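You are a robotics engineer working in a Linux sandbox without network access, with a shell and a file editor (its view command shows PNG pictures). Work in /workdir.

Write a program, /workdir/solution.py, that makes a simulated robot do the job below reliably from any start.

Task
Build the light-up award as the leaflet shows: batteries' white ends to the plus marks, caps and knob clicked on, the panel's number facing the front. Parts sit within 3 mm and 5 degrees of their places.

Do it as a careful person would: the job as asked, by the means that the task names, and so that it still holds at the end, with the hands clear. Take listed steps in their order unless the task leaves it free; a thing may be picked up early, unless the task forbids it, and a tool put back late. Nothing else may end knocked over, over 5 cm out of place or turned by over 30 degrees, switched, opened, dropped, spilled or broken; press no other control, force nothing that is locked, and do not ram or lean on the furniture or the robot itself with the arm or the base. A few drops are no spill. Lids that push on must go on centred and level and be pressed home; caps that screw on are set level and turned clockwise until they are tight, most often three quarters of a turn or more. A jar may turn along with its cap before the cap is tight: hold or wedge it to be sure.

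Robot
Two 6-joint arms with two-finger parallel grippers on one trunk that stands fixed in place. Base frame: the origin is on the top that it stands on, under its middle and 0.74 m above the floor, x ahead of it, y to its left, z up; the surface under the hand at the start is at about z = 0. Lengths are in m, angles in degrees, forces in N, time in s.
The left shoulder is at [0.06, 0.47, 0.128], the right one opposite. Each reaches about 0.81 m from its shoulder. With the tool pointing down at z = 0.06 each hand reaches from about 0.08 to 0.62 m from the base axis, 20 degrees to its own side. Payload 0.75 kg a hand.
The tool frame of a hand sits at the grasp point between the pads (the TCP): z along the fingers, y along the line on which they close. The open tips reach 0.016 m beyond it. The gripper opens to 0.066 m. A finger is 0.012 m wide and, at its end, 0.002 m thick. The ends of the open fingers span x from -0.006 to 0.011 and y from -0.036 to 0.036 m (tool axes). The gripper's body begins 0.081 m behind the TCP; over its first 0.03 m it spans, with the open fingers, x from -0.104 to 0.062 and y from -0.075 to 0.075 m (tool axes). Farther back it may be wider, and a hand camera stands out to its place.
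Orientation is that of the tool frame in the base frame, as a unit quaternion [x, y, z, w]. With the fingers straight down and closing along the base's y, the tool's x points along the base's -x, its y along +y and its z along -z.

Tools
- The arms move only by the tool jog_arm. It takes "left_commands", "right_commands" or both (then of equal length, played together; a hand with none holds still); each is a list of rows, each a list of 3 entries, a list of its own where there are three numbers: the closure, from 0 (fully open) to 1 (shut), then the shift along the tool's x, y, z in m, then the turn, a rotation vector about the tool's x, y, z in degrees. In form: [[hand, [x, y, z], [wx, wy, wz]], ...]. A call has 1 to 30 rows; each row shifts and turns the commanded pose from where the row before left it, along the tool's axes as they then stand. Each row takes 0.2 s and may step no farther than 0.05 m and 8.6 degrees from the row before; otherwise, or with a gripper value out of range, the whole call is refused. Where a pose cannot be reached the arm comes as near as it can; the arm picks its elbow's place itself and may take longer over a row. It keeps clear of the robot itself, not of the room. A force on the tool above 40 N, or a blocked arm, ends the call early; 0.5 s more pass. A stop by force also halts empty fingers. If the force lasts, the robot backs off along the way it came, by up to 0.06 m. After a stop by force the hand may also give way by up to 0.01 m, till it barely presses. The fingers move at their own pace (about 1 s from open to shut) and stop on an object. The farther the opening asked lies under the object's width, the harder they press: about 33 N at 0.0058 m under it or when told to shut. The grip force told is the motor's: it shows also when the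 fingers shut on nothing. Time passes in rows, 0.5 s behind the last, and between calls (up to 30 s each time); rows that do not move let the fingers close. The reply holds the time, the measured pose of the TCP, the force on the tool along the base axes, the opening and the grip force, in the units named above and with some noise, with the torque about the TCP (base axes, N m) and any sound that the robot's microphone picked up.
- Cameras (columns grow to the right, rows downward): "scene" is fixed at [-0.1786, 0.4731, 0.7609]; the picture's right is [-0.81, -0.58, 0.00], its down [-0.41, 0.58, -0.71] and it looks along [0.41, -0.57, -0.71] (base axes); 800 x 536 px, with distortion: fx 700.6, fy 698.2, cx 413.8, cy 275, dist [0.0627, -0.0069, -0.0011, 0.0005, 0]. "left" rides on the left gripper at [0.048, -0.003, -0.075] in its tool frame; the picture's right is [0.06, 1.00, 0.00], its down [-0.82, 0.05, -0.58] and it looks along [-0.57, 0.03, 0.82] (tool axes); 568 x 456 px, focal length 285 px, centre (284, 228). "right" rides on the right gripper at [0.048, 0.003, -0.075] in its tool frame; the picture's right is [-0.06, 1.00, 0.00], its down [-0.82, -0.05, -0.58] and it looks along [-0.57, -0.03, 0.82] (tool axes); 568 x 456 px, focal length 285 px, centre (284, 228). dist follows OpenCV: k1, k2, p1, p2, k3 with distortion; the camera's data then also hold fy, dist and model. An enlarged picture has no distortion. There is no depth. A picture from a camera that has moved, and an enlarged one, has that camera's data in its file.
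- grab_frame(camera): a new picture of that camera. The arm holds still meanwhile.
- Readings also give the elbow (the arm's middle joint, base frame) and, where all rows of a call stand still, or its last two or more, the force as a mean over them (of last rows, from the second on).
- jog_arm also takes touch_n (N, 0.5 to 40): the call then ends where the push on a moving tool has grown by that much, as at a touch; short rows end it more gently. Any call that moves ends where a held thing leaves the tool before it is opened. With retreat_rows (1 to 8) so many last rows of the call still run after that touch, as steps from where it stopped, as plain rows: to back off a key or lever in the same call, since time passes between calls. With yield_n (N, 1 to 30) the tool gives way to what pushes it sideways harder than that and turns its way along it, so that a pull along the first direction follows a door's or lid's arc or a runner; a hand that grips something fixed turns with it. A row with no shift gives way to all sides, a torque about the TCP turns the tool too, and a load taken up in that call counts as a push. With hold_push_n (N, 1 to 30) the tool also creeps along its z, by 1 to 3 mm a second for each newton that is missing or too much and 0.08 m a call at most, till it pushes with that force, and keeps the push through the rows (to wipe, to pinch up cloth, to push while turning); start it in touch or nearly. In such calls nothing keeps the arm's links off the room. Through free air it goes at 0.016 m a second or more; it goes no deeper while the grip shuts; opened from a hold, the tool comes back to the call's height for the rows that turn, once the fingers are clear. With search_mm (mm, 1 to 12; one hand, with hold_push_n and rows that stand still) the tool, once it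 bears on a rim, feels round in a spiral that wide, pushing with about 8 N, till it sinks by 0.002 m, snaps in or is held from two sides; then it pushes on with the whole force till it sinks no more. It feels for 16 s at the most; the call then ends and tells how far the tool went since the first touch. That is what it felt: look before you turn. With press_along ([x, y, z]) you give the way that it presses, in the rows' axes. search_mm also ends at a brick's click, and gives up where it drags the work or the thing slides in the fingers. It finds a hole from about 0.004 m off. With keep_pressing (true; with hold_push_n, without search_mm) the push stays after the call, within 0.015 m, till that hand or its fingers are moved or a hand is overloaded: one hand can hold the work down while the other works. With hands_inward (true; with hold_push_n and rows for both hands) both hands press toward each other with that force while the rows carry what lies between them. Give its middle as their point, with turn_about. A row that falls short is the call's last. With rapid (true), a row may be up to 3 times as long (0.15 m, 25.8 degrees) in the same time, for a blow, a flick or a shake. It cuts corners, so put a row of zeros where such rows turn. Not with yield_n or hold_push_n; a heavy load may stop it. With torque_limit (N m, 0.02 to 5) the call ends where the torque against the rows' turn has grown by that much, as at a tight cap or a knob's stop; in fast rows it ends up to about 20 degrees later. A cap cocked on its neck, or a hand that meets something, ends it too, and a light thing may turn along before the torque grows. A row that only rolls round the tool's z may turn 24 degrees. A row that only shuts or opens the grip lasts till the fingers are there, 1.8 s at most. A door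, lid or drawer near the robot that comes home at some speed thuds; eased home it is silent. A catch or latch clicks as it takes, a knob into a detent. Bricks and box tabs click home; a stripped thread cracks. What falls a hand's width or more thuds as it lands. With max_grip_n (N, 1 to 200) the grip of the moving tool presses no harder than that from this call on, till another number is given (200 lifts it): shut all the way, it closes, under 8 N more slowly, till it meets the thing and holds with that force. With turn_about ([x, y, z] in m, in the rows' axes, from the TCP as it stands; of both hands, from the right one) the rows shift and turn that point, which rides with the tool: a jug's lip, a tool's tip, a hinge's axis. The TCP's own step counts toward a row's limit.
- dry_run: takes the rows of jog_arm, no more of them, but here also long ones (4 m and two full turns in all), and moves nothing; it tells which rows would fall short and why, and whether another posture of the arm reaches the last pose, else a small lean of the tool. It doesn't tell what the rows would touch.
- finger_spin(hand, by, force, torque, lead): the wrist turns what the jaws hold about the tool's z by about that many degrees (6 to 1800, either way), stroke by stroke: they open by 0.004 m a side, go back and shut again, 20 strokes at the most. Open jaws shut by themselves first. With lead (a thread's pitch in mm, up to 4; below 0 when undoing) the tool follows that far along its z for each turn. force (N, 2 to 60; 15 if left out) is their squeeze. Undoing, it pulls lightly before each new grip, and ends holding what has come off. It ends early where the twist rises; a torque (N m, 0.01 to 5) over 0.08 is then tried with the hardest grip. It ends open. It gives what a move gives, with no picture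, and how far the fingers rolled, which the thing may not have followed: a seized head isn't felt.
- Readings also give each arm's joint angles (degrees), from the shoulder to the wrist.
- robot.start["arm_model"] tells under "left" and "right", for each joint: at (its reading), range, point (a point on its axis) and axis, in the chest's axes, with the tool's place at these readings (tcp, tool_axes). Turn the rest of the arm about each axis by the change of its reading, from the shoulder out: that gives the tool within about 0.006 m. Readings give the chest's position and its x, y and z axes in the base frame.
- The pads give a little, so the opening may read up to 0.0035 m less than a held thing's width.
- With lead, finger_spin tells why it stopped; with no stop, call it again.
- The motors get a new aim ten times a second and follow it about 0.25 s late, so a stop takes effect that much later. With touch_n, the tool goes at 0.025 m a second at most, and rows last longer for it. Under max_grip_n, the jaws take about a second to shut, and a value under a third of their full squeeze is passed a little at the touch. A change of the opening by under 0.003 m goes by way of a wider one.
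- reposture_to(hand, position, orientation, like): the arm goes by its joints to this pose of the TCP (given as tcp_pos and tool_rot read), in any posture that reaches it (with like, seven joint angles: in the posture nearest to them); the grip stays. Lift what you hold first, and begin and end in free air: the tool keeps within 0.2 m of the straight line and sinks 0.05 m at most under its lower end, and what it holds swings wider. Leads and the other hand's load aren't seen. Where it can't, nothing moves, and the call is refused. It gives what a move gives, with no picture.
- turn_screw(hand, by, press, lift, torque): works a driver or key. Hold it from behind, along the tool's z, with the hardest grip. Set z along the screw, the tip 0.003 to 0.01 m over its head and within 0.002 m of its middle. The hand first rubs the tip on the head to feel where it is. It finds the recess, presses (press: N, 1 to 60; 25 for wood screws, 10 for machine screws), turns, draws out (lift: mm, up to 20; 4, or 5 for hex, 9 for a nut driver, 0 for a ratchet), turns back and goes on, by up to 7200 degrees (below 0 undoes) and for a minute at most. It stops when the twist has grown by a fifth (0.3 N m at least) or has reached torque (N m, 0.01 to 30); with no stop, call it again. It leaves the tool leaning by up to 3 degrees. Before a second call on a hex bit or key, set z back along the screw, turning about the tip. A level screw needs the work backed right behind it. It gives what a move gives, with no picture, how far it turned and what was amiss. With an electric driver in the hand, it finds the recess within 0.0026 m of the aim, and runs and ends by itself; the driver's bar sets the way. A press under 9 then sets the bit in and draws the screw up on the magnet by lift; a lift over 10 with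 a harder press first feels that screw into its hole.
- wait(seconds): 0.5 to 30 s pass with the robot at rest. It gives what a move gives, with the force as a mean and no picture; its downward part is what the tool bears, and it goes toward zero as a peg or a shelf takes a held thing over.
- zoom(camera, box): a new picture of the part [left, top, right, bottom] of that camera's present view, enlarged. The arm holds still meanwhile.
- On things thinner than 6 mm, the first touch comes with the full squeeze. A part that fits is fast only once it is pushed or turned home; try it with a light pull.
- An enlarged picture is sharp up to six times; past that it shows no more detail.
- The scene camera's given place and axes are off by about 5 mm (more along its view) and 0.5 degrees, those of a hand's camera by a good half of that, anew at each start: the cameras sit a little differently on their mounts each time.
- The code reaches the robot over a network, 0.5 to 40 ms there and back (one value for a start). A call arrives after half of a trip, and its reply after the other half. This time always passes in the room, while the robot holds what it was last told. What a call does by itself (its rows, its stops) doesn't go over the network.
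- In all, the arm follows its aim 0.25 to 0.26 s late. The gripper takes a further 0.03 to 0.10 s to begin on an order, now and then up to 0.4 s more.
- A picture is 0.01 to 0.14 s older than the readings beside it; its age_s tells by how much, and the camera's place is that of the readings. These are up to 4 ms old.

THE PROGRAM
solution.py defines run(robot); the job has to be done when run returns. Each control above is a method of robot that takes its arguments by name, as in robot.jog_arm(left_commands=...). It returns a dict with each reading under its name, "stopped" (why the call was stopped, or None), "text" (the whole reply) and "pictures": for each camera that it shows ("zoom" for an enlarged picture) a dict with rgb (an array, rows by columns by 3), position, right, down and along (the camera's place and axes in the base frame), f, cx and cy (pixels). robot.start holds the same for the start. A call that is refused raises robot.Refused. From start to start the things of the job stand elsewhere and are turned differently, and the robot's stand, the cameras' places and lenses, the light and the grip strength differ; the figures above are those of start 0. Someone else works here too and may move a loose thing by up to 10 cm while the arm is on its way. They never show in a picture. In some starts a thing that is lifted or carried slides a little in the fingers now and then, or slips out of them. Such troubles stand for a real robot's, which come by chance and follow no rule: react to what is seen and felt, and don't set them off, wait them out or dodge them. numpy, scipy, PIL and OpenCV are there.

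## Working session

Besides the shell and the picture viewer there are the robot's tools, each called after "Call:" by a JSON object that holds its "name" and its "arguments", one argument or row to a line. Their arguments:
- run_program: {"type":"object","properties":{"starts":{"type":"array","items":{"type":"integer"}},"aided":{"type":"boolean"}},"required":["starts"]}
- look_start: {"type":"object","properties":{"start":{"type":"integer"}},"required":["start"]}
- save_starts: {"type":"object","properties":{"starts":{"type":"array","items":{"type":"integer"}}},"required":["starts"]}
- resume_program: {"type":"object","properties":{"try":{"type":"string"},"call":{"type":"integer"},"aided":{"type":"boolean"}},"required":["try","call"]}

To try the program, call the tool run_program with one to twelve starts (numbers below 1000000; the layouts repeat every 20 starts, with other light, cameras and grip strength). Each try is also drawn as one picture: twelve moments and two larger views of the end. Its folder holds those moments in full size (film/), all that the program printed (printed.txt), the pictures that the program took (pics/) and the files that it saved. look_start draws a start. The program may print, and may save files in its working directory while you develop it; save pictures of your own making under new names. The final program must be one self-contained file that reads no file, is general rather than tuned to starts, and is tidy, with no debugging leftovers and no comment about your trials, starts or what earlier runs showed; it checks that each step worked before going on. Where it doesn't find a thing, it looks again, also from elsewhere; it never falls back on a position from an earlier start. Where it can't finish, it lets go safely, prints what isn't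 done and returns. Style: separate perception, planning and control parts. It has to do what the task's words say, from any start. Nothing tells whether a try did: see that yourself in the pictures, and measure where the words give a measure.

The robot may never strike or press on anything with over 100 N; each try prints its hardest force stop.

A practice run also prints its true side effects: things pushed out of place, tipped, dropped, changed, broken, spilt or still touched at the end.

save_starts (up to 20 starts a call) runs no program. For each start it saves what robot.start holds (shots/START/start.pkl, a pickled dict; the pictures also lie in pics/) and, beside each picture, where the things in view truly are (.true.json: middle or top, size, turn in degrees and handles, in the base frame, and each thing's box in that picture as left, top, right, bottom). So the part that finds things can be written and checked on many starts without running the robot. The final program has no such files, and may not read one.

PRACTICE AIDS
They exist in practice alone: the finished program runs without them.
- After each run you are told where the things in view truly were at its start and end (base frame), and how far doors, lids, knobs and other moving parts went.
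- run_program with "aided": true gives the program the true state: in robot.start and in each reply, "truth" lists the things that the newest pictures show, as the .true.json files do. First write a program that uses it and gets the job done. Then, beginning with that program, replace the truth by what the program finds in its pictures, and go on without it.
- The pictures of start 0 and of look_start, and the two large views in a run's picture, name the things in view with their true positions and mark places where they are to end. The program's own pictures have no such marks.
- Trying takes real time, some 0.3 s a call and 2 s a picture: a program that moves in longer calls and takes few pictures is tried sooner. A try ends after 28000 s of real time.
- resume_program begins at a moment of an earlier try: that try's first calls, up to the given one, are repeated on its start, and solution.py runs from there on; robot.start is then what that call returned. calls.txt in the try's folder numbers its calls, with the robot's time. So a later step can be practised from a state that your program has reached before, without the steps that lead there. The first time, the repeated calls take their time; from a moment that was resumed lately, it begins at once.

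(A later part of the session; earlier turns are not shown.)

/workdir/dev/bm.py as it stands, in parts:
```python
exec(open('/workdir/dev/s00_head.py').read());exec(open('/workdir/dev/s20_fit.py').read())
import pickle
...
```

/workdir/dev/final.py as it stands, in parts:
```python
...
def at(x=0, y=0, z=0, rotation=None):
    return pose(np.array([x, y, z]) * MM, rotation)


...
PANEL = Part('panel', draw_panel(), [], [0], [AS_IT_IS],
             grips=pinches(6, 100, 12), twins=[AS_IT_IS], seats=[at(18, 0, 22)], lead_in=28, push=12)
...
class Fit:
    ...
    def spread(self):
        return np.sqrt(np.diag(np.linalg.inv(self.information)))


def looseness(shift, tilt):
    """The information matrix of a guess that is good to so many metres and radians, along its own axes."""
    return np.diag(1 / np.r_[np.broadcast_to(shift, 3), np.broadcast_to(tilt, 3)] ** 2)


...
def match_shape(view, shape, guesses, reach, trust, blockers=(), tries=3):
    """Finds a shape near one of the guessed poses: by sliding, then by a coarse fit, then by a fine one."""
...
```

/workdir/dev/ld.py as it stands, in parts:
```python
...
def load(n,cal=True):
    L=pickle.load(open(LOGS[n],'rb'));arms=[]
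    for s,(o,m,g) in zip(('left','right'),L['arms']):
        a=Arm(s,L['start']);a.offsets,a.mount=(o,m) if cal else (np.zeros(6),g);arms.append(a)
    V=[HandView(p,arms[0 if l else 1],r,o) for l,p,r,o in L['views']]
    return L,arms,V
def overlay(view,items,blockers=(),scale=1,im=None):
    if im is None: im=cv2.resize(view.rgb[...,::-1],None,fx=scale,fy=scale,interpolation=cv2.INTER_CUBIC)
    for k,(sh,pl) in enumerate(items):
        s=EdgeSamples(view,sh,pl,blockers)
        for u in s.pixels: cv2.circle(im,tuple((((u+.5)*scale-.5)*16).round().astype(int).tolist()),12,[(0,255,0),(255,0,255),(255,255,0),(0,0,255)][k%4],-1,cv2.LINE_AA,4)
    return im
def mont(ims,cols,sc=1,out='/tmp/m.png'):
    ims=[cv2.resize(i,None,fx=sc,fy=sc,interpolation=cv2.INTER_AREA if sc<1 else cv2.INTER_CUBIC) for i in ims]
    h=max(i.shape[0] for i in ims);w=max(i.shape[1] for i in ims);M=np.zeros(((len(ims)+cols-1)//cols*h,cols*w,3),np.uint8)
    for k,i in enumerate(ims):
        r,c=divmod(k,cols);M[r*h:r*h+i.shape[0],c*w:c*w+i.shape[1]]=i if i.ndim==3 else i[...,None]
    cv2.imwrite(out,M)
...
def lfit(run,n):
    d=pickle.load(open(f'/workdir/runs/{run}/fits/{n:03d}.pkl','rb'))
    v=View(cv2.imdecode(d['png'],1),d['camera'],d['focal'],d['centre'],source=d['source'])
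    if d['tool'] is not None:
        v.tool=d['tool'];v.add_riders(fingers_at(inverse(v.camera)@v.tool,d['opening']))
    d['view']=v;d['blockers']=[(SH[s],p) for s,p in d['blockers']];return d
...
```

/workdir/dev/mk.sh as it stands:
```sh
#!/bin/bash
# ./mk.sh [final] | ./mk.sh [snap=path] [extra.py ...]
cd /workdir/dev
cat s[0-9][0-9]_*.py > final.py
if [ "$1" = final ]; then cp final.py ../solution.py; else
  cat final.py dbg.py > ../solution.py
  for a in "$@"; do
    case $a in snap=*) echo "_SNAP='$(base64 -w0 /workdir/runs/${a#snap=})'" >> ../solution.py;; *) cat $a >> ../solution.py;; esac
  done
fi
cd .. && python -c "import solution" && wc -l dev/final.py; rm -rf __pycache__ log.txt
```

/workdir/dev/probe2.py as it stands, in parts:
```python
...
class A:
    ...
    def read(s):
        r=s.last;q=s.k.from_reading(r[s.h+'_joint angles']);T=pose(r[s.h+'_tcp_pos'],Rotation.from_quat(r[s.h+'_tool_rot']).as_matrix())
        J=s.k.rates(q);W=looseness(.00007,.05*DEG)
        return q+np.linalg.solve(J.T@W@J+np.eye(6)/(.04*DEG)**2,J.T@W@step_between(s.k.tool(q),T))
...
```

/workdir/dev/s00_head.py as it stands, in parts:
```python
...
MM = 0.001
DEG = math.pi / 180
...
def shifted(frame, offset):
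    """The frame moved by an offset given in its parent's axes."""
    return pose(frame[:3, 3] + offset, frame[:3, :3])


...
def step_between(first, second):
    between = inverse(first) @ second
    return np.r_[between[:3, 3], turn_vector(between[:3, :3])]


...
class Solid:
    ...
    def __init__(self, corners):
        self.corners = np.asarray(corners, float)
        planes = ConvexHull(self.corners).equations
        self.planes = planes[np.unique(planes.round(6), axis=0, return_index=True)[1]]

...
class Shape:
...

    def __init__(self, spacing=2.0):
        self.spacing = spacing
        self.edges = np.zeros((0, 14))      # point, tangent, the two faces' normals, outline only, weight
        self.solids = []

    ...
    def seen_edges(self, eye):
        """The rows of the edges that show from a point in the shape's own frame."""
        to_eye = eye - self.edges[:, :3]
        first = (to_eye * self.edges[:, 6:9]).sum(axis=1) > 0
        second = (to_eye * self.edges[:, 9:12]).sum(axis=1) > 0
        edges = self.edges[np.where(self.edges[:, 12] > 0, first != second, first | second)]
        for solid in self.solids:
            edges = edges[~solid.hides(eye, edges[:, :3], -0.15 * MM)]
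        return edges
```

View /tmp/m.png

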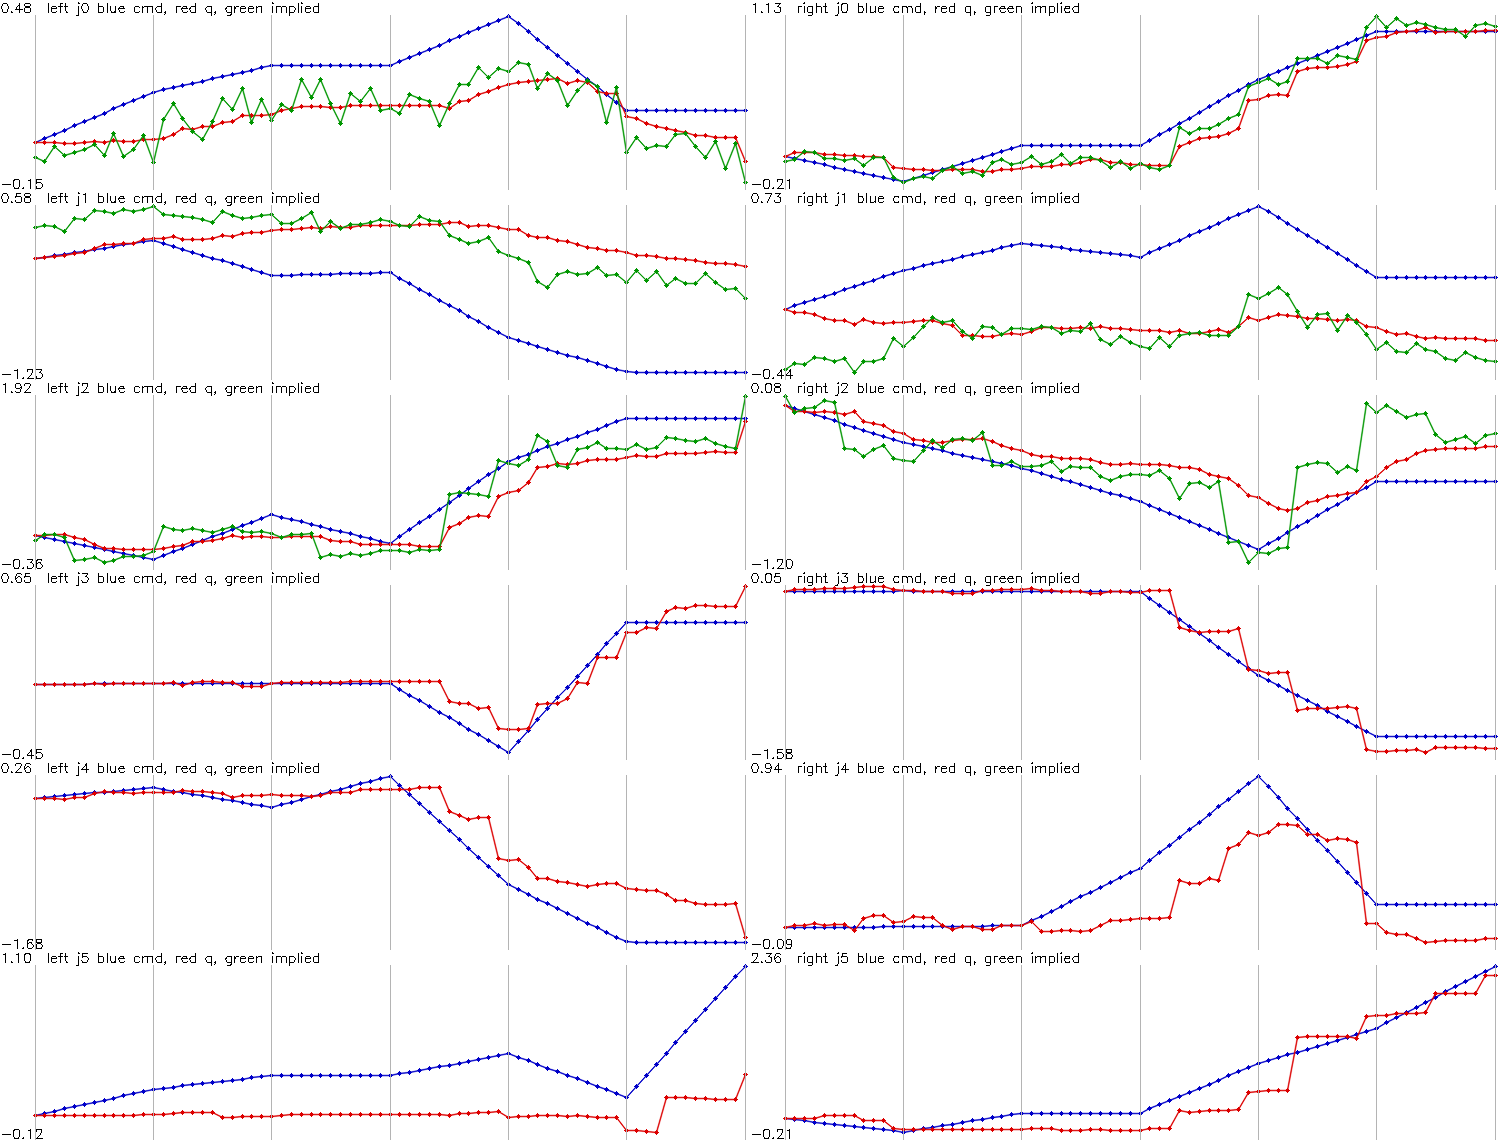

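```bash
cd /workdir/dev; python - <<'EOF'
import re
s=open('s00_head.py').read()
s=s.replace('''    def __init__(self, spacing=2.0):
        self.spacing = spacing
''','''    def __init__(self, spacing=2.0, see_through=False):
        self.spacing, self.see_through = spacing, see_through
''')
s=s.replace('''first != second, first | second)]
        for solid in self.solids:
''','''first != second, first | second | self.see_through)]
        for solid in () if self.see_through else self.solids:
''')
open('s00_head.py','w').write(s)
EOF
cat > t52.py <<'EOF'
exec(open('/workdir/dev/ld.py').read())
import re
L,arms,V=load(103,False)
raw={int(m[1]):eval(m[2]) for m in re.finditer(r'\[(\d+)\]\s+RAW jog_arm \S+ (\[.*?\])',open('/workdir/runs/016_start103/log.txt').read())}
calls=[434,437,439,441,445,447]
ims=[]
for st in(False,True):
  PANEL.shape.see_through=st
  for k,c in enumerate(calls):
    C=lfit('016_start103',3+2*k);P=lfit('016_start103',4+2*k)
    b=C['place']@at(z=-28);drift=np.array(raw[c])-raw[431]
    for e in ([0,0,0],[.002,-.003,.003]):
        g=shifted(P['guess'],drift+e)
        f=match_shape(P['view'],PANEL.shape,[g],.008,looseness(3*MM,1.5*DEG),P['blockers'])
        print(st,(90,70,50,30,110,130)[k],'sup %.2f n %d'%(f.support,f.count),(step_between(b,shifted(f.place,-drift))/np.r_[[MM]*3,[DEG]*3]),f.spread()[:3]/MM)
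    if st and k in(1,2,4): ims.append(overlay(P['view'],[(PANEL.shape,f.place)],P['blockers'],1.4))
mont(ims,3)
EOF
python t52.py
```

```text
False 90 sup 0.95 n 68 [17.81  2.09 52.09  0.95 -0.1   0.21] [0.95 1.98 1.53]
False 90 sup 0.94 n 67 [18.12 -0.23 53.79  0.74 -0.07 -0.16] [1.12 1.99 1.53]
False 70 sup 0.76 n 254 [18.26  0.31 52.51  0.07 -0.08 -0.14] [0.1  0.37 0.11]
False 70 sup 0.76 n 252 [18.26  0.31 52.48  0.04 -0.07 -0.14] [0.11 0.37 0.11]
False 50 sup 0.84 n 189 [18.    0.11 52.23 -0.38  0.16 -0.29] [0.31 0.36 0.18]
False 50 sup 0.84 n 189 [15.98 -1.89 53.03 -0.77  0.71 -0.91] [0.34 0.44 0.23]
False 30 sup 0.77 n 162 [15.62 -2.39 45.62 -0.21  0.12 -0.28] [0.5  0.36 0.34]
False 30 sup 0.76 n 162 [15.54 -2.46 45.68 -0.23  0.09 -0.32] [0.5  0.36 0.34]
False 110 sup 0.81 n 156 [18.87 -0.52 52.16 -0.44 -0.35  0.22] [0.17 0.56 0.18]
False 110 sup 0.80 n 154 [18.92 -0.68 52.2  -0.47 -0.35  0.23] [0.17 0.56 0.18]
False 130 sup 0.71 n 125 [21.02 -2.4  51.48 -1.01 -1.41  1.22] [0.44 0.58 0.39]
False 130 sup 0.72 n 122 [21.23 -2.66 51.67 -1.04 -1.37  1.29] [0.43 0.57 0.38]
True 90 sup 0.80 n 278 [16.77  2.37 51.41  0.36 -0.13  1.52] [0.07 1.85 1.22]
True 90 sup 0.79 n 272 [16.82  0.03 52.93 -0.04 -0.13  1.49] [0.07 1.81 1.2 ]
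True 70 sup 0.72 n 322 [18.3   0.42 52.49  0.04 -0.08 -0.1 ] [0.09 0.34 0.11]
True 70 sup 0.72 n 320 [18.24  0.19 52.59  0.01 -0.1  -0.12] [0.09 0.33 0.1 ]
True 50 sup 0.69 n 262 [18.38  0.47 52.14 -0.21 -0.04 -0.21] [0.25 0.31 0.17]
True 50 sup 0.68 n 262 [18.35  0.43 52.16 -0.22 -0.04 -0.22] [0.25 0.31 0.17]
True 30 sup 0.70 n 214 [14.85  0.45 46.55  1.81 -1.63  2.36] [0.51 0.32 0.38]
True 30 sup 0.65 n 209 [ 8.04 -4.42 51.54  0.03 -0.35  0.18] [0.51 0.38 0.35]
True 110 sup 0.70 n 317 [18.76 -0.25 51.95 -0.37 -0.3   0.14] [0.12 0.37 0.1 ]
True 110 sup 0.70 n 316 [18.8  -0.4  51.99 -0.38 -0.3   0.16] [0.12 0.37 0.1 ]
True 130 sup 0.65 n 242 [27.57 -5.74 52.02  0.14 -0.98 -0.35] [0.18 0.26 0.13]
True 130 sup 0.66 n 244 [ 30.16 -12.05  54.23   1.02   0.8   -1.39] [0.19 0.26 0.15]
```

```bash
cd /workdir; cat mk.sh; wc -l dev/s??_*.py dev/dbg.py; cat dev/s40_hand.py
```

```text
  253 dev/s00_head.py
   75 dev/s05_kin.py
   64 dev/s10_kit.py
  139 dev/s11_parts.py
  113 dev/s12_kinds.py
  244 dev/s20_fit.py
  148 dev/s22_find.py
   89 dev/s25_cal.py
  137 dev/s30_plan.py
   73 dev/s32_grasp.py
  207 dev/s40_hand.py
  126 dev/s50_crew.py
   53 dev/s55_gauge.py
  158 dev/s60_job.py
   80 dev/dbg.py
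 1959 total


# ======================================================================================================================
# Control: one soft arm with its gripper and camera
# ======================================================================================================================

class Setback(Exception):
    """A step did not go as planned; the job looks again and repeats it."""


class Hand:
    """Moves an arm in true poses: it keeps track of the command and of the joints' friction."""

    PLAY = np.array([0.3, 2.1, 0.7, 0.4, 0.55, 0.4]) * DEG          # a turning joint trails its command by half of this
    SLACK = np.array([0.1, 0.8, 0.2, 0.12, 0.16, 0.12]) * DEG       # half of what a command surely has to make up
    SCATTER = np.array([0.04, 0.13, 0.1, 0.1, 0.12, 0.12]) * DEG    # a nudged joint sticks and slips by about this
    DROOP = np.array([0, 0.3, 0.2, 0, 0, 0]) * DEG
    STIFFNESS = np.array([90, 430, 400, 80, 73, 20])                # N m / rad
    SHOULDER_FRICTION = 1.7                                         # N m, as it shows in the force reading
    TOUCH = 4.0                                                     # N

    def __init__(self, robot, side):
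        self.robot, self.side = robot, side
        self.arm = Arm(side, robot.start)
        self.sounds = []
        self.take(robot.start)
        self.command, self.way, self.lost = self.reading.copy(), np.zeros(6), False
        self.closure = 0.0
        self.lens = View.of(robot.start['pictures'][side])
        self.given_mount = inverse(self.arm.tool(self.reading)) @ self.lens.camera
        self.arm.mount = self.given_mount.copy()
        self.held, self.hold = None, None       # the thing in the fingers, and its pose in the tool's frame

    # ---- readings

    def take(self, reply):
        """Keeps a reply's readings; joints and pose, each rounded, together give finer joint angles."""
        tool = pose(reply[f'{self.side}_tcp_pos'], Rotation.from_quat(reply[f'{self.side}_tool_rot']).as_matrix())
        self.reading = self.arm.refined(self.arm.from_reading(reply[f'{self.side}_joint angles']), tool,
                                        looseness(0.07 * MM, 0.05 * DEG))
        self.width = reply[f'{self.side}_width']
        self.force = np.array(reply.get(f'{self.side}_mean force', reply[f'{self.side}_force']))
        self.sounds += [reply['heard']] if 'heard' in reply else []

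    @property
    def joints(self):
        return self.reading + self.arm.offsets

    @property
    def tool(self):
        return self.arm.tool(self.joints)

    @property
    def bearing(self):
        """The force with which the tool bears down on something, beyond what the shoulder's friction explains."""
        lever = self.arm.rates(self.joints)[:3, 1]
        return (-lever @ self.force - self.SHOULDER_FRICTION) / max(abs(lever[2]), 0.1)

    def body(self):
        points, _, tool = self.arm.chain(self.joints)
        links = [(LINK, pose(start, turn_onto(Z_AXIS, end - start))) for start, end in (points[1:3], points[2:4])]
        return [(HAND, tool)] + fingers_at(tool, self.width) + links

    def load(self):
        return [(self.held.kind.shape, self.tool @ self.hold)] if self.held else []

    # ---- pictures

    def look(self, box=None):
        if box is None:
            picture = self.robot.grab_frame(camera=self.side)['pictures'][self.side]
        else:
            picture = self.robot.zoom(camera=self.side, box=box)['pictures']['zoom']
        self.reading = self.arm.refined(self.reading, camera_pose(picture) @ inverse(self.given_mount),
                                        looseness(0.01 * MM, 0.005 * DEG))
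        return HandView(picture, self.arm, self.reading, self.width)

    def look_at(self, points, margin):
        """A picture of some points and a margin around them, enlarged as far as they allow."""
        self.lens.camera, size = self.tool @ self.arm.mount, self.lens.size
        pixels, border = self.lens.project(points), margin / self.lens.pixel_size(points.mean(axis=0))
        low, high = np.clip([pixels.min(axis=0) - border, pixels.max(axis=0) + border], 0, size)
        share = max(((high - low) / size).max(), 1 / 6)
        if share > 0.85:
            return self.look()
        corner = np.clip((low + high - share * size) / 2, 0, (1 - share) * size)
        return self.look([int(value) for value in (*corner, *(corner + share * size))])

    # ---- moves

    def send(self, commands, rest=1, **options):
        """Plays a list of commanded postures as rows, then so many rows that stand still."""
        rows, tool = [], self.arm.tool(self.command)
        for joints in commands:
            goal = self.arm.tool(joints)
            step = step_between(tool, goal)
            count = math.ceil(max(np.linalg.norm(step[:3]) / 0.045, np.linalg.norm(step[3:]) / (8.4 * DEG), 1e-6))
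            for part in [blend(tool, goal, (index + 1) / count) for index in range(count)]:
                step = step_between(tool, part)
                rows.append([self.closure, step[:3].tolist(), (step[3:] / DEG).tolist()])
                tool = part
            self.command = joints
        rows += [[self.closure, [0, 0, 0], [0, 0, 0]]] * rest
        for first in range(0, len(rows), 30):
            reply = self.robot.jog_arm(**{f'{self.side}_commands': rows[first:first + 30]}, **options)
            self.take(reply)
            trouble = reply['stopped'] or next((text for name, text in reply.items() if 'out of reach' in name), None)
            if trouble:
                self.command, self.way, self.lost = self.reading.copy(), np.zeros(6), True
                raise Setback(f'the {self.side} arm stopped: {trouble}')

    def follow(self, *legs):
        """Runs along lists of postures, pausing between them, each joint commanded ahead by what friction takes."""
        commands, before = [], self.joints
        for leg in legs:
            for joints in leg:
                self.way = np.where(np.abs(joints - before) > 0.05 * DEG, np.sign(joints - before), self.way)
                commands.append(joints - self.arm.offsets - self.DROOP + 0.45 * self.way * self.PLAY)
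                before = joints
            commands.append(commands[-1])
        self.send(commands)
        if self.bearing < 2:
            self.command = self.command + (0.9 if self.lost else 0.2) * (self.joints - before)
            self.lost = False

    def slide(self, goal):
        path = straight_path(self.arm, self.joints, goal)
        if path is None:
            raise Setback(f'the {self.side} arm cannot reach its goal')
        self.follow(path)

    def rise(self, height):
        self.slide(raised(self.tool, height))

    def nudge(self, change):
        """Turns joints by small amounts; one that turns back is first taken through most of its friction."""
        way = np.where(np.abs(change) > 0.01 * DEG, np.sign(change), self.way)
        slack, self.way = (way - self.way) * self.SLACK, way
        self.send([self.command + change + slack], rest=2)

    def relax(self):
        """Takes the strain off all joints but the shoulder, so that their friction holds them where they are."""
        way = self.way * np.eye(6)[1]
        slack, self.way = (way - self.way) * self.SLACK, way
        self.send([self.command + slack], rest=2)

    def miss(self, goal, point, height=0.0):
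        """How far a point on the tool is from standing a height above its place in a goal, and how each joint changes
        that. Above is meant along the shoulder's arc, so that the shoulder alone can bring it down on the goal."""
        rates, up = self.arm.rates(self.joints, point), np.eye(6)[2]
        slant = np.eye(6) - np.outer(rates[:, 1] / rates[2, 1] - up, up)
        return slant @ difference(self.tool, goal, point) + up * height, slant @ rates

    def height_over(self, goal, point):
        return -difference(self.tool, goal, point)[2]

    def aim(self, goal, point, tolerance, height=0.0, joints=range(6), rounds=6):
        """Nudges as few of some joints as will do, until the miss is within a tolerance."""
        sets = [np.isin(range(6), chosen) for count in range(1, 7) for chosen in itertools.combinations(joints, count)]
        for _ in range(rounds):
            error, rates = self.miss(goal, point, height)
            error, rates = error / tolerance, rates / tolerance[:, None]
            if np.linalg.norm(error) < 1:
                return True
            changes = [np.linalg.lstsq(rates * used, error, rcond=1e-6)[0] * used for used in sets]
            left = [np.sum((error - rates @ change) ** 2) + 0.5 * np.sum((rates * self.SCATTER * used) ** 2)
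                    for used, change in zip(sets, changes)]
            self.nudge(changes[np.argmin(left)])
        return np.linalg.norm(self.miss(goal, point, height)[0] / tolerance) < 1

    def sink_to(self, goal, point, height):
        """Lowers the tool by the shoulder alone, until it is no higher than that above a goal; False if it is held up."""
        for _ in range(15):
            above = self.height_over(goal, point) - height
            if above <= 0 or self.bearing > self.TOUCH:
                return above <= 0
            self.nudge(np.eye(6)[1] * np.clip(0.6 * above, 1.5 * MM, 4 * MM) / -self.arm.rates(self.joints)[2, 1])
        return False

    def push_down(self, force, floor):
        """Moves the tool straight down until it bears with a force or something clicks, though not below a floor."""
        heard = len(self.sounds)
        for _ in range(30):
            if self.bearing >= force or self.tool[2, 3] < floor or len(self.sounds) > heard:
                break
            rates = self.arm.rates(self.joints)
            if self.bearing < self.TOUCH:
                change = np.linalg.solve(rates, np.eye(6)[2] * -3 * MM)
            else:
                change = -rates[2] * min(force + 2 - self.bearing, 8) / self.STIFFNESS
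            self.send([self.command + change], rest=2)

    def ease_off(self):
        for _ in range(3):
            if self.bearing > self.TOUCH:
                self.send([self.command + self.arm.rates(self.joints)[2] * self.bearing / self.STIFFNESS], rest=2)

    # ---- the gripper

    def open_to(self, width):
        self.held = None
        self.closure = float(np.clip(1 - width / FULL_OPENING, 0, 1))
        self.send([], rest=2)

    def shut(self):
        self.closure = 1.0
        self.send([], rest=3)cat: mk.sh: No such file or directory
```

```bash
cd /workdir; cat dev/s50_crew.py dev/s55_gauge.py
```

```text
# ======================================================================================================================
# Control: both arms at the table, getting about and looking around
# ======================================================================================================================

class Crew:
    """The two hands: one works while the other waits to the side, or watches."""

    def __init__(self, robot, bench):
        self.robot, self.bench = robot, bench
        self.hands = [Hand(robot, side) for side in ('left', 'right')]
        self.arms = [hand.arm for hand in self.hands]

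    def other(self, hand):
        return self.hands[1 - self.hands.index(hand)]

    def mover(self, hand):
        other = self.other(hand)
        obstacles = Obstacles(self.bench.solids(but=[hand.held, other.held]), other.body() + other.load())
        return Mover(hand.arm, obstacles, hand.width, apply(hand.hold, hand.held.kind.skin) if hand.held else None)

    def try_going(self, hand, tool):
        goal = hand.arm.reach(tool, -2 * DEG)
        legs = goal is not None and self.mover(hand).route(hand.joints, goal)
        if legs:
            hand.follow(*legs)
        return bool(legs)

    def go(self, hand, tool):
        if not self.try_going(hand, tool):
            self.park(self.other(hand))
            self.park(hand)
            if not self.try_going(hand, tool):
                raise Setback(f'the {hand.side} arm finds no free way')

    def park(self, hand):
        place = pose([0.27, hand.arm.shoulder[1], 0.28], DOWN)
        if np.linalg.norm(difference(hand.tool, place)[:3]) > 0.04:
            self.try_going(hand, place)

    def tour(self, hand, tools, count=99):
        """Pictures from up to so many of some poses."""
        self.park(self.other(hand))
        hand.open_to(FULL_OPENING)
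        return list(itertools.islice((hand.look() for tool in tools if self.try_going(hand, tool)), count))


class Scout:
    """Calibrates the arms and finds the things."""

    def __init__(self, crew):
        self.crew, self.bench = crew, crew.bench

    def survey(self):
        for hand in self.crew.hands:
            self.crew.park(hand)
        tours = [self.crew.tour(hand, survey_poses(hand.arm)) for hand in self.crew.hands]
        for hand, views in zip(self.crew.hands, tours):
            self.bench.casts[hand.side] = colour_cast(views)
        views = tours[0] + tours[1]
        calibration = self.calibrate_roughly(tours)
        self.place_fixtures(views)
        for hand in self.crew.hands[::-1]:
            poses = calibration_poses(hand.arm, self.bench.base.place[:3, 3])
            for count in (2, 5):
                for view in self.crew.tour(hand, poses, count):
                    calibration.sight(view, calibration.base)
                    views.append(view)
                calibration.solve()
        self.bench.base.place = calibration.base
        self.place_fixtures(views)
        chart = Chart(self.bench, views)
        for thing in self.bench.parts:
            self.place(thing, chart)

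    def calibrate_roughly(self, tours):
        fits = [Chart(self.bench, views).find(BASE_KIND) for views in tours]
        while not any(fits):
            raise Setback('the base is not to be seen')
        best = max(filter(None, fits), key=lambda fit: fit.support * fit.count)
        calibration = Calibration(self.crew.arms, best.place)
        for fit, views in zip(fits, tours):
            calibration.fingers[views[0].arm] = sight_fingers(views)
            for view in views:
                calibration.sight(view, (fit or best).place)
        calibration.solve()
        self.bench.base.place = calibration.base
        return calibration

    def place_fixtures(self, views):
        for view in views:
            view.repose()
        self.bench.leaflet.place = None
        for thing in (self.bench.leaflet, self.bench.stand):
            self.place(thing, Chart(self.bench, views))
        self.bench.of_kind(PANEL)[0].place = self.bench.stand.place

    def place(self, thing, chart):
        if thing.kind is PANEL:
            return True
        taken = [other.place for other in self.bench.of_kind(thing.kind)
                 if other is not thing and other.place is not None]
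        fit = chart.find(thing.kind, taken)
        if fit:
            thing.place = self.bench.grounded(thing.kind, fit.place)
        return fit is not None

    def search(self, thing):
        """Looks for a thing around where it last was, then all over the table."""
        last, thing.place = thing.place, None
        if last is not None:
            hand = min(self.crew.hands, key=lambda hand: np.linalg.norm(hand.arm.shoulder - last[:3, 3]))
            views = self.crew.tour(hand, calibration_poses(hand.arm, last[:3, 3]), 4)
            if views and self.place(thing, Chart(self.bench, views, (last[:2, 3] - 0.22, last[:2, 3] + 0.22))):
                return
        views = [view for hand in self.crew.hands for view in self.crew.tour(hand, survey_poses(hand.arm))]
        if not self.place(thing, Chart(self.bench, views)):
            raise Setback(f'the {thing.kind.name} is not to be seen')


def upright(kind, place):
    """The pose of a thing, with a battery's arbitrary roll taken out."""
    if kind is not BATTERY:
        return place
    return place @ pose(rotation=rot_y(math.atan2(place[2, 0], place[2, 2])))


# ======================================================================================================================
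# Perception: measuring a part in the fingers, and its seat
# ======================================================================================================================

def measure(view, shape, guess, reach, trust, blockers=(), yaws=(0,)):
    guesses = [pose(guess[:3, 3], rot_z(yaw * DEG) @ guess[:3, :3]) for yaw in yaws]
    return match_shape(view, shape, guesses, reach, trust, blockers)


def weigh_up(hand):
    """Measures how the held part sits between the fingers."""
    shape, place = hand.load()[0]
    view = hand.look_at(apply(place, shape.corners()), 6 * MM)
    axes = np.kron(np.eye(2), hand.hold[:3, :3])
    trust = axes.T @ looseness(np.array([2, 1, 2]) * MM, np.array([1, 4, 1]) * DEG) @ axes
    fit = measure(view, shape, view.tool @ hand.hold, 4 * MM, trust)
    if fit.support < 0.4:
        raise Setback(f'the {hand.held.kind.name} does not sit in the fingers as it should')
    hand.hold = inverse(view.tool) @ fit.place


class Gauge:
    """Keeps track of where the base is as one hand's own readings have it."""

    def __init__(self, bench, hand):
        self.bench, self.hand, self.base = bench, hand, bench.base.place

    def built_in(self):
        return [(thing.kind.shape, self.base @ thing.seat) for thing in self.bench.parts if thing.seat is not None]

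    def sight_base(self):
        """Finds the base by its own edges or, once that is on, by those of the cover."""
        cover, view = self.bench.of_kind(COVER)[0], self.hand.look()
        shape, offset = (BASE, AS_IT_IS) if cover.seat is None else (COVER.shape, cover.seat)
        above = [(other, place) for other, place in self.built_in()
                 if shape is BASE or other not in (BAR.shape, BATTERY.shape, COVER.shape)]
        pins = [] if shape is BASE else [(pin, self.base) for pin in PIN_SHAPES]
        fit = measure(view, shape, self.base @ offset, 6 * MM, looseness(2 * MM, 0.7 * DEG),
                      above + pins + self.hand.load())
        if fit.support < 0.45 or fit.count < 30:
            raise Setback('the base is not where it should be')
        self.base = fit.place @ inverse(offset)
        return view

    def sight_pin(self, seat):
        """The seat on a pin; the cover, by which the base was found, has some play around the pins."""
        pin = min(PIN_SHAPES, key=lambda pin: np.linalg.norm(pin.corners().mean(axis=0) - seat[:3, 3]))
        view = self.hand.look_at(apply(self.base, pin.corners()), 8 * MM)
        fit = measure(view, pin, self.base, 2.5 * MM, looseness(np.array([1, 1, 0.15]) * MM, 0.01 * DEG),
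                      self.hand.load())
        return inverse(self.base) @ fit.place @ seat if fit.support > 0.5 else seat
```

```bash
cd /workdir; cat dev/s60_job.py dev/s32_grasp.py
```

```text
# ======================================================================================================================
# The job
# ======================================================================================================================

SIGHTING_HEIGHT = 0.025


def tolerance(sideways, upward, tilt, yaw):
    return np.array([sideways * MM, sideways * MM, upward * MM, tilt * DEG, tilt * DEG, yaw * DEG])


def squared_up(hold, grip):
    """A part's pose in the tool's frame once the jaws have centred it and turned it flat against them."""
    across = grip.tool[:3, 1]
    rotation = turn_onto(hold[:3, :3] @ across, Y_AXIS) @ hold[:3, :3]
    pinched = apply(grip.tool, FINGERTIPS)
    return pose(apply(hold, pinched) * [1, 0, 1] - rotation @ pinched, rotation)


class Builder:
    def __init__(self, robot):
        self.bench = Bench()
        self.crew = Crew(robot, self.bench)
        self.scout = Scout(self.crew)

    def build(self):
        if self.bench.base.place is None:
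            self.scout.survey()
        for kind in ORDER:
            for seat in kind.seats:
                if not any(thing.seat is not None and np.linalg.norm(thing.seat[:3, 3] - seat[:3, 3]) < 0.01
                           for thing in self.bench.of_kind(kind)):
                    self.install(kind, seat)
        for hand in self.crew.hands:
            self.crew.park(hand)

    def install(self, kind, seat):
        for _ in range(3):
            loose = [thing for thing in self.bench.of_kind(kind) if thing.seat is None]
            try:
                for thing in loose:
                    if thing.place is None:
                        self.scout.search(thing)
                goal = self.bench.base.place @ seat
                ways = [(thing, *plan_way(self.crew.arms, self.bench, thing, goal)) for thing in loose]
                thing, handling, direct = min(ways, key=lambda way: way[1].cost + 5 * (not way[2]) if way[1] else 99)
                if handling is None:
                    raise Setback(f'no hand can get at the {kind.name}')
                hand = self.crew.hands[self.crew.arms.index(handling.arm)]
                self.crew.park(self.crew.other(hand))
                gauge = Gauge(self.bench, hand)
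                if kind is COVER and direct:
                    hand.open_to(FULL_OPENING)
                    self.crew.go(hand, raised(handling.goal @ handling.grip.tool, kind.lead_in + SIGHTING_HEIGHT))
                    gauge.sight_base()
                if not self.pick(hand, thing, handling):
                    self.scout.search(thing)
                elif direct:
                    self.insert(hand, thing, handling, gauge)
                    return
                else:
                    self.set_down(hand, thing, handling)
            except Setback as setback:
                print(setback)
                raise

    def pick(self, hand, thing, handling):
        kind, grip, start = thing.kind, handling.grip, handling.start
        hand.open_to(grip.width + APPROACH_GAP)
        shape = STAND.shape if kind is PANEL else kind.shape
        for _ in range(3):
            self.crew.go(hand, raised(start @ grip.tool, HOVER))
            view = hand.look_at(apply(start, shape.corners()), 0.016)
            trust = upright_trust(start, [0.01, 0.01, 0.003], np.array([1.5, 1.5, 6]) * DEG)
            fit = measure(view, shape, start, 0.013, trust, self.bench.placed(but=[thing, self.bench.stand]),
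                          (0, -5, 5) if len(kind.twins) < 3 else (0,))
            if fit.support < 0.55:
                return False
            shift, start = difference(start, fit.place, kind.middle), upright(kind, fit.place)
            thing.place = start
            if np.linalg.norm(shift[:3]) < 6 * MM and np.linalg.norm(shift[3:]) < 6 * DEG:
                break
        goal = start @ grip.tool
        hand.slide(raised(goal, 0.02))
        hand.slide(raised(goal, 4 * MM))
        hand.aim(goal, FINGERTIPS, tolerance(1.8, 4, 2.5, 2.5), 3 * MM, rounds=3)
        hand.sink_to(goal, FINGERTIPS, 1 * MM)
        hand.shut()
        if abs(hand.width + 0.0015 - grip.width) > 0.0035:
            raise Setback(f'the fingers did not get the {kind.name}')
        hand.held, hand.hold = thing, squared_up(inverse(hand.tool) @ start, grip)
        hand.rise(HOVER if kind is PANEL else 0.025)
        weigh_up(hand)
        return True

    def set_down(self, hand, thing, handling):
        goal = handling.goal @ inverse(hand.hold)
        self.crew.go(hand, raised(goal, 0.03))
        hand.slide(raised(goal, 3 * MM))
        hand.push_down(hand.TOUCH, goal[2, 3] - 8 * MM)
        thing.place = hand.tool @ hand.hold
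        hand.open_to(handling.grip.width + RELEASE_GAP)
        hand.rise(HOVER)

    def insert(self, hand, thing, handling, gauge):
        kind, seat = thing.kind, inverse(self.bench.base.place) @ handling.goal
        fine = tolerance(0.4, 50, 2, 0.35 if kind.radius > 0.05 else 1 if kind is BATTERY else 20)
        rough = tolerance(1.5, 4, 1, 1 if len(kind.twins) < 3 else 20)
        aimed = seat

        def entry():
            return gauge.base @ raised(aimed, kind.lead_in) @ inverse(hand.hold)

        self.crew.go(hand, raised(entry(), SIGHTING_HEIGHT))
        for attempt in range(4):
            weigh_up(hand)
            if kind is not COVER:
                gauge.sight_base()
            if kind in (CAP, KNOB):
                aimed = gauge.sight_pin(seat)
            point = apply(hand.hold, kind.foot)
            hand.slide(raised(entry(), 9 * MM))
            hand.aim(entry(), point, rough, 9 * MM, rounds=3)
            hand.sink_to(entry(), point, 5 * MM)
            weigh_up(hand)
            if kind not in (COVER, CAP, KNOB):
                gauge.sight_base()
            point = apply(hand.hold, kind.foot)
            for _ in range(3):
                hand.aim(entry(), point, fine, joints=(0, 3, 4, 5))
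                hand.relax()
                if hand.aim(entry(), point, 1.2 * fine, rounds=0):
                    break
            if hand.sink_to(entry(), point, -3 * MM):
                break
            weigh_up(hand)
            hand.slide(raised(entry(), SIGHTING_HEIGHT))
        else:
            raise Setback(f'the {kind.name} does not go in')
        hand.push_down(kind.push, entry()[2, 3] - kind.lead_in - 8 * MM)
        hand.ease_off()
        hand.open_to(handling.grip.width + RELEASE_GAP)
        thing.seat, thing.place = seat, self.bench.base.place @ seat
        hand.rise(HOVER)
        self.check(hand, thing, gauge)

    def check(self, hand, thing, gauge):
        view = gauge.sight_base()
        place = gauge.base @ thing.seat
        fit = measure(view, thing.kind.shape, place, 6 * MM, looseness(3 * MM, 3 * DEG),
                      [(BASE, gauge.base)] if thing.kind in (BAR, BATTERY) else [])
        return step_between(place, fit.place)


def run(robot):
    Builder(robot).build()


# ======================================================================================================================
# Planning: which hand takes a part, and how
# ======================================================================================================================

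HOVER = 0.04            # the height above a grasp or a seat from which the hand looks at it
APPROACH_GAP = 0.014    # how much wider than a part the fingers stand as they come down on it
RELEASE_GAP = 0.008
DETOUR_COST = 2.0

Handling = collections.namedtuple('Handling', 'arm grip start goal cost')      # start and goal are poses of the part


def strain(mover, tool):
    """How awkward it is to come down to a tool pose; infinite where it cannot be done."""
    postures = [mover.arm.reach(raised(tool, height), 2 * DEG) for height in (0, 4 * MM, HOVER / 2, HOVER + 0.01)]
    if any(joints is None for joints in postures) or mover.clearance(postures[0], 1 * MM) < 1 * MM:
        return math.inf
    gap = HORIZON
    for joints in postures[1:]:
        gap = mover.clearance(joints, gap)
    return (3.5 * MM / max(gap, 1e-6)) ** 4 + (6 * DEG / min(mover.arm.leeway(joints) for joints in postures)) ** 2


def easiest(mover, places, grip):
    """The least strain with which a grip can be had at one of some places, and that place."""
    return min(((strain(mover, place @ grip.tool), place) for place in places), key=lambda option: option[0])


def plan_handling(arms, obstacles, grips, starts, goals, bound=20.0):
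    """The easiest way to bring a part from one of some poses to one of some others in one go, or None."""
    best = None
    for grip, arm in itertools.product(grips, arms):
        if grip.cost >= bound:
            break
        taking, start = easiest(Mover(arm, obstacles, min(grip.width + APPROACH_GAP, FULL_OPENING)), starts, grip)
        if grip.cost + taking < bound:
            leaving, goal = easiest(Mover(arm, obstacles, grip.width + RELEASE_GAP), goals, grip)
            if grip.cost + taking + leaving < bound:
                bound = grip.cost + taking + leaving
                best = Handling(arm, grip, start, goal, bound)
    return best


def free_spots(bench, thing, count):
    """Frames on the board, at various yaws, where a thing could lie with room around it; near to the base first."""
    around = Obstacles(bench.solids(but=[thing]), above=BOARD_TOP + 1 * MM)
    grid = sorted(itertools.product((-105, -55, 0, 55, 105), range(-300, 301, 50)), key=lambda spot: math.hypot(*spot))
    centres = [bench.base.place @ at(*spot) for spot in grid]
    roomy = [centre for centre in centres if around.gap(raised(centre, 3 * MM)[None, :3, 3]) > 0.03]
    spots = [centre @ yaw for centre in roomy for yaw in ANY_YAW[::3]]
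    return [spot for spot in spots
            if around.gap(apply(spot @ thing.kind.rests[0], thing.kind.skin)) > 0.015][:count]


def plan_way(arms, bench, thing, seat):
    """The first handling on the easiest way to a seat, and whether it ends there and not at a stop on the board."""
    kind, obstacles = thing.kind, Obstacles(bench.solids(but=[thing]))

    def between(start, goal, bound):
        return plan_handling(arms, obstacles, kind.grips, [start @ twin for twin in kind.twins],
                             [goal @ twin for twin in kind.twins], bound)

    direct = between(thing.place, seat, 20.0)
    best, bound = direct, direct.cost if direct else 20.0
    for spot in free_spots(bench, thing, 80) if kind is not PANEL else ():
        stop = spot @ kind.rests[0]
        onward = between(stop, seat, min(bound - DETOUR_COST - 1, 3.0))
        first = onward and between(thing.place, stop, bound - DETOUR_COST - onward.cost)
        if first:
            best, bound = first, first.cost + onward.cost + DETOUR_COST - 0.2
    return best, best is direct
```

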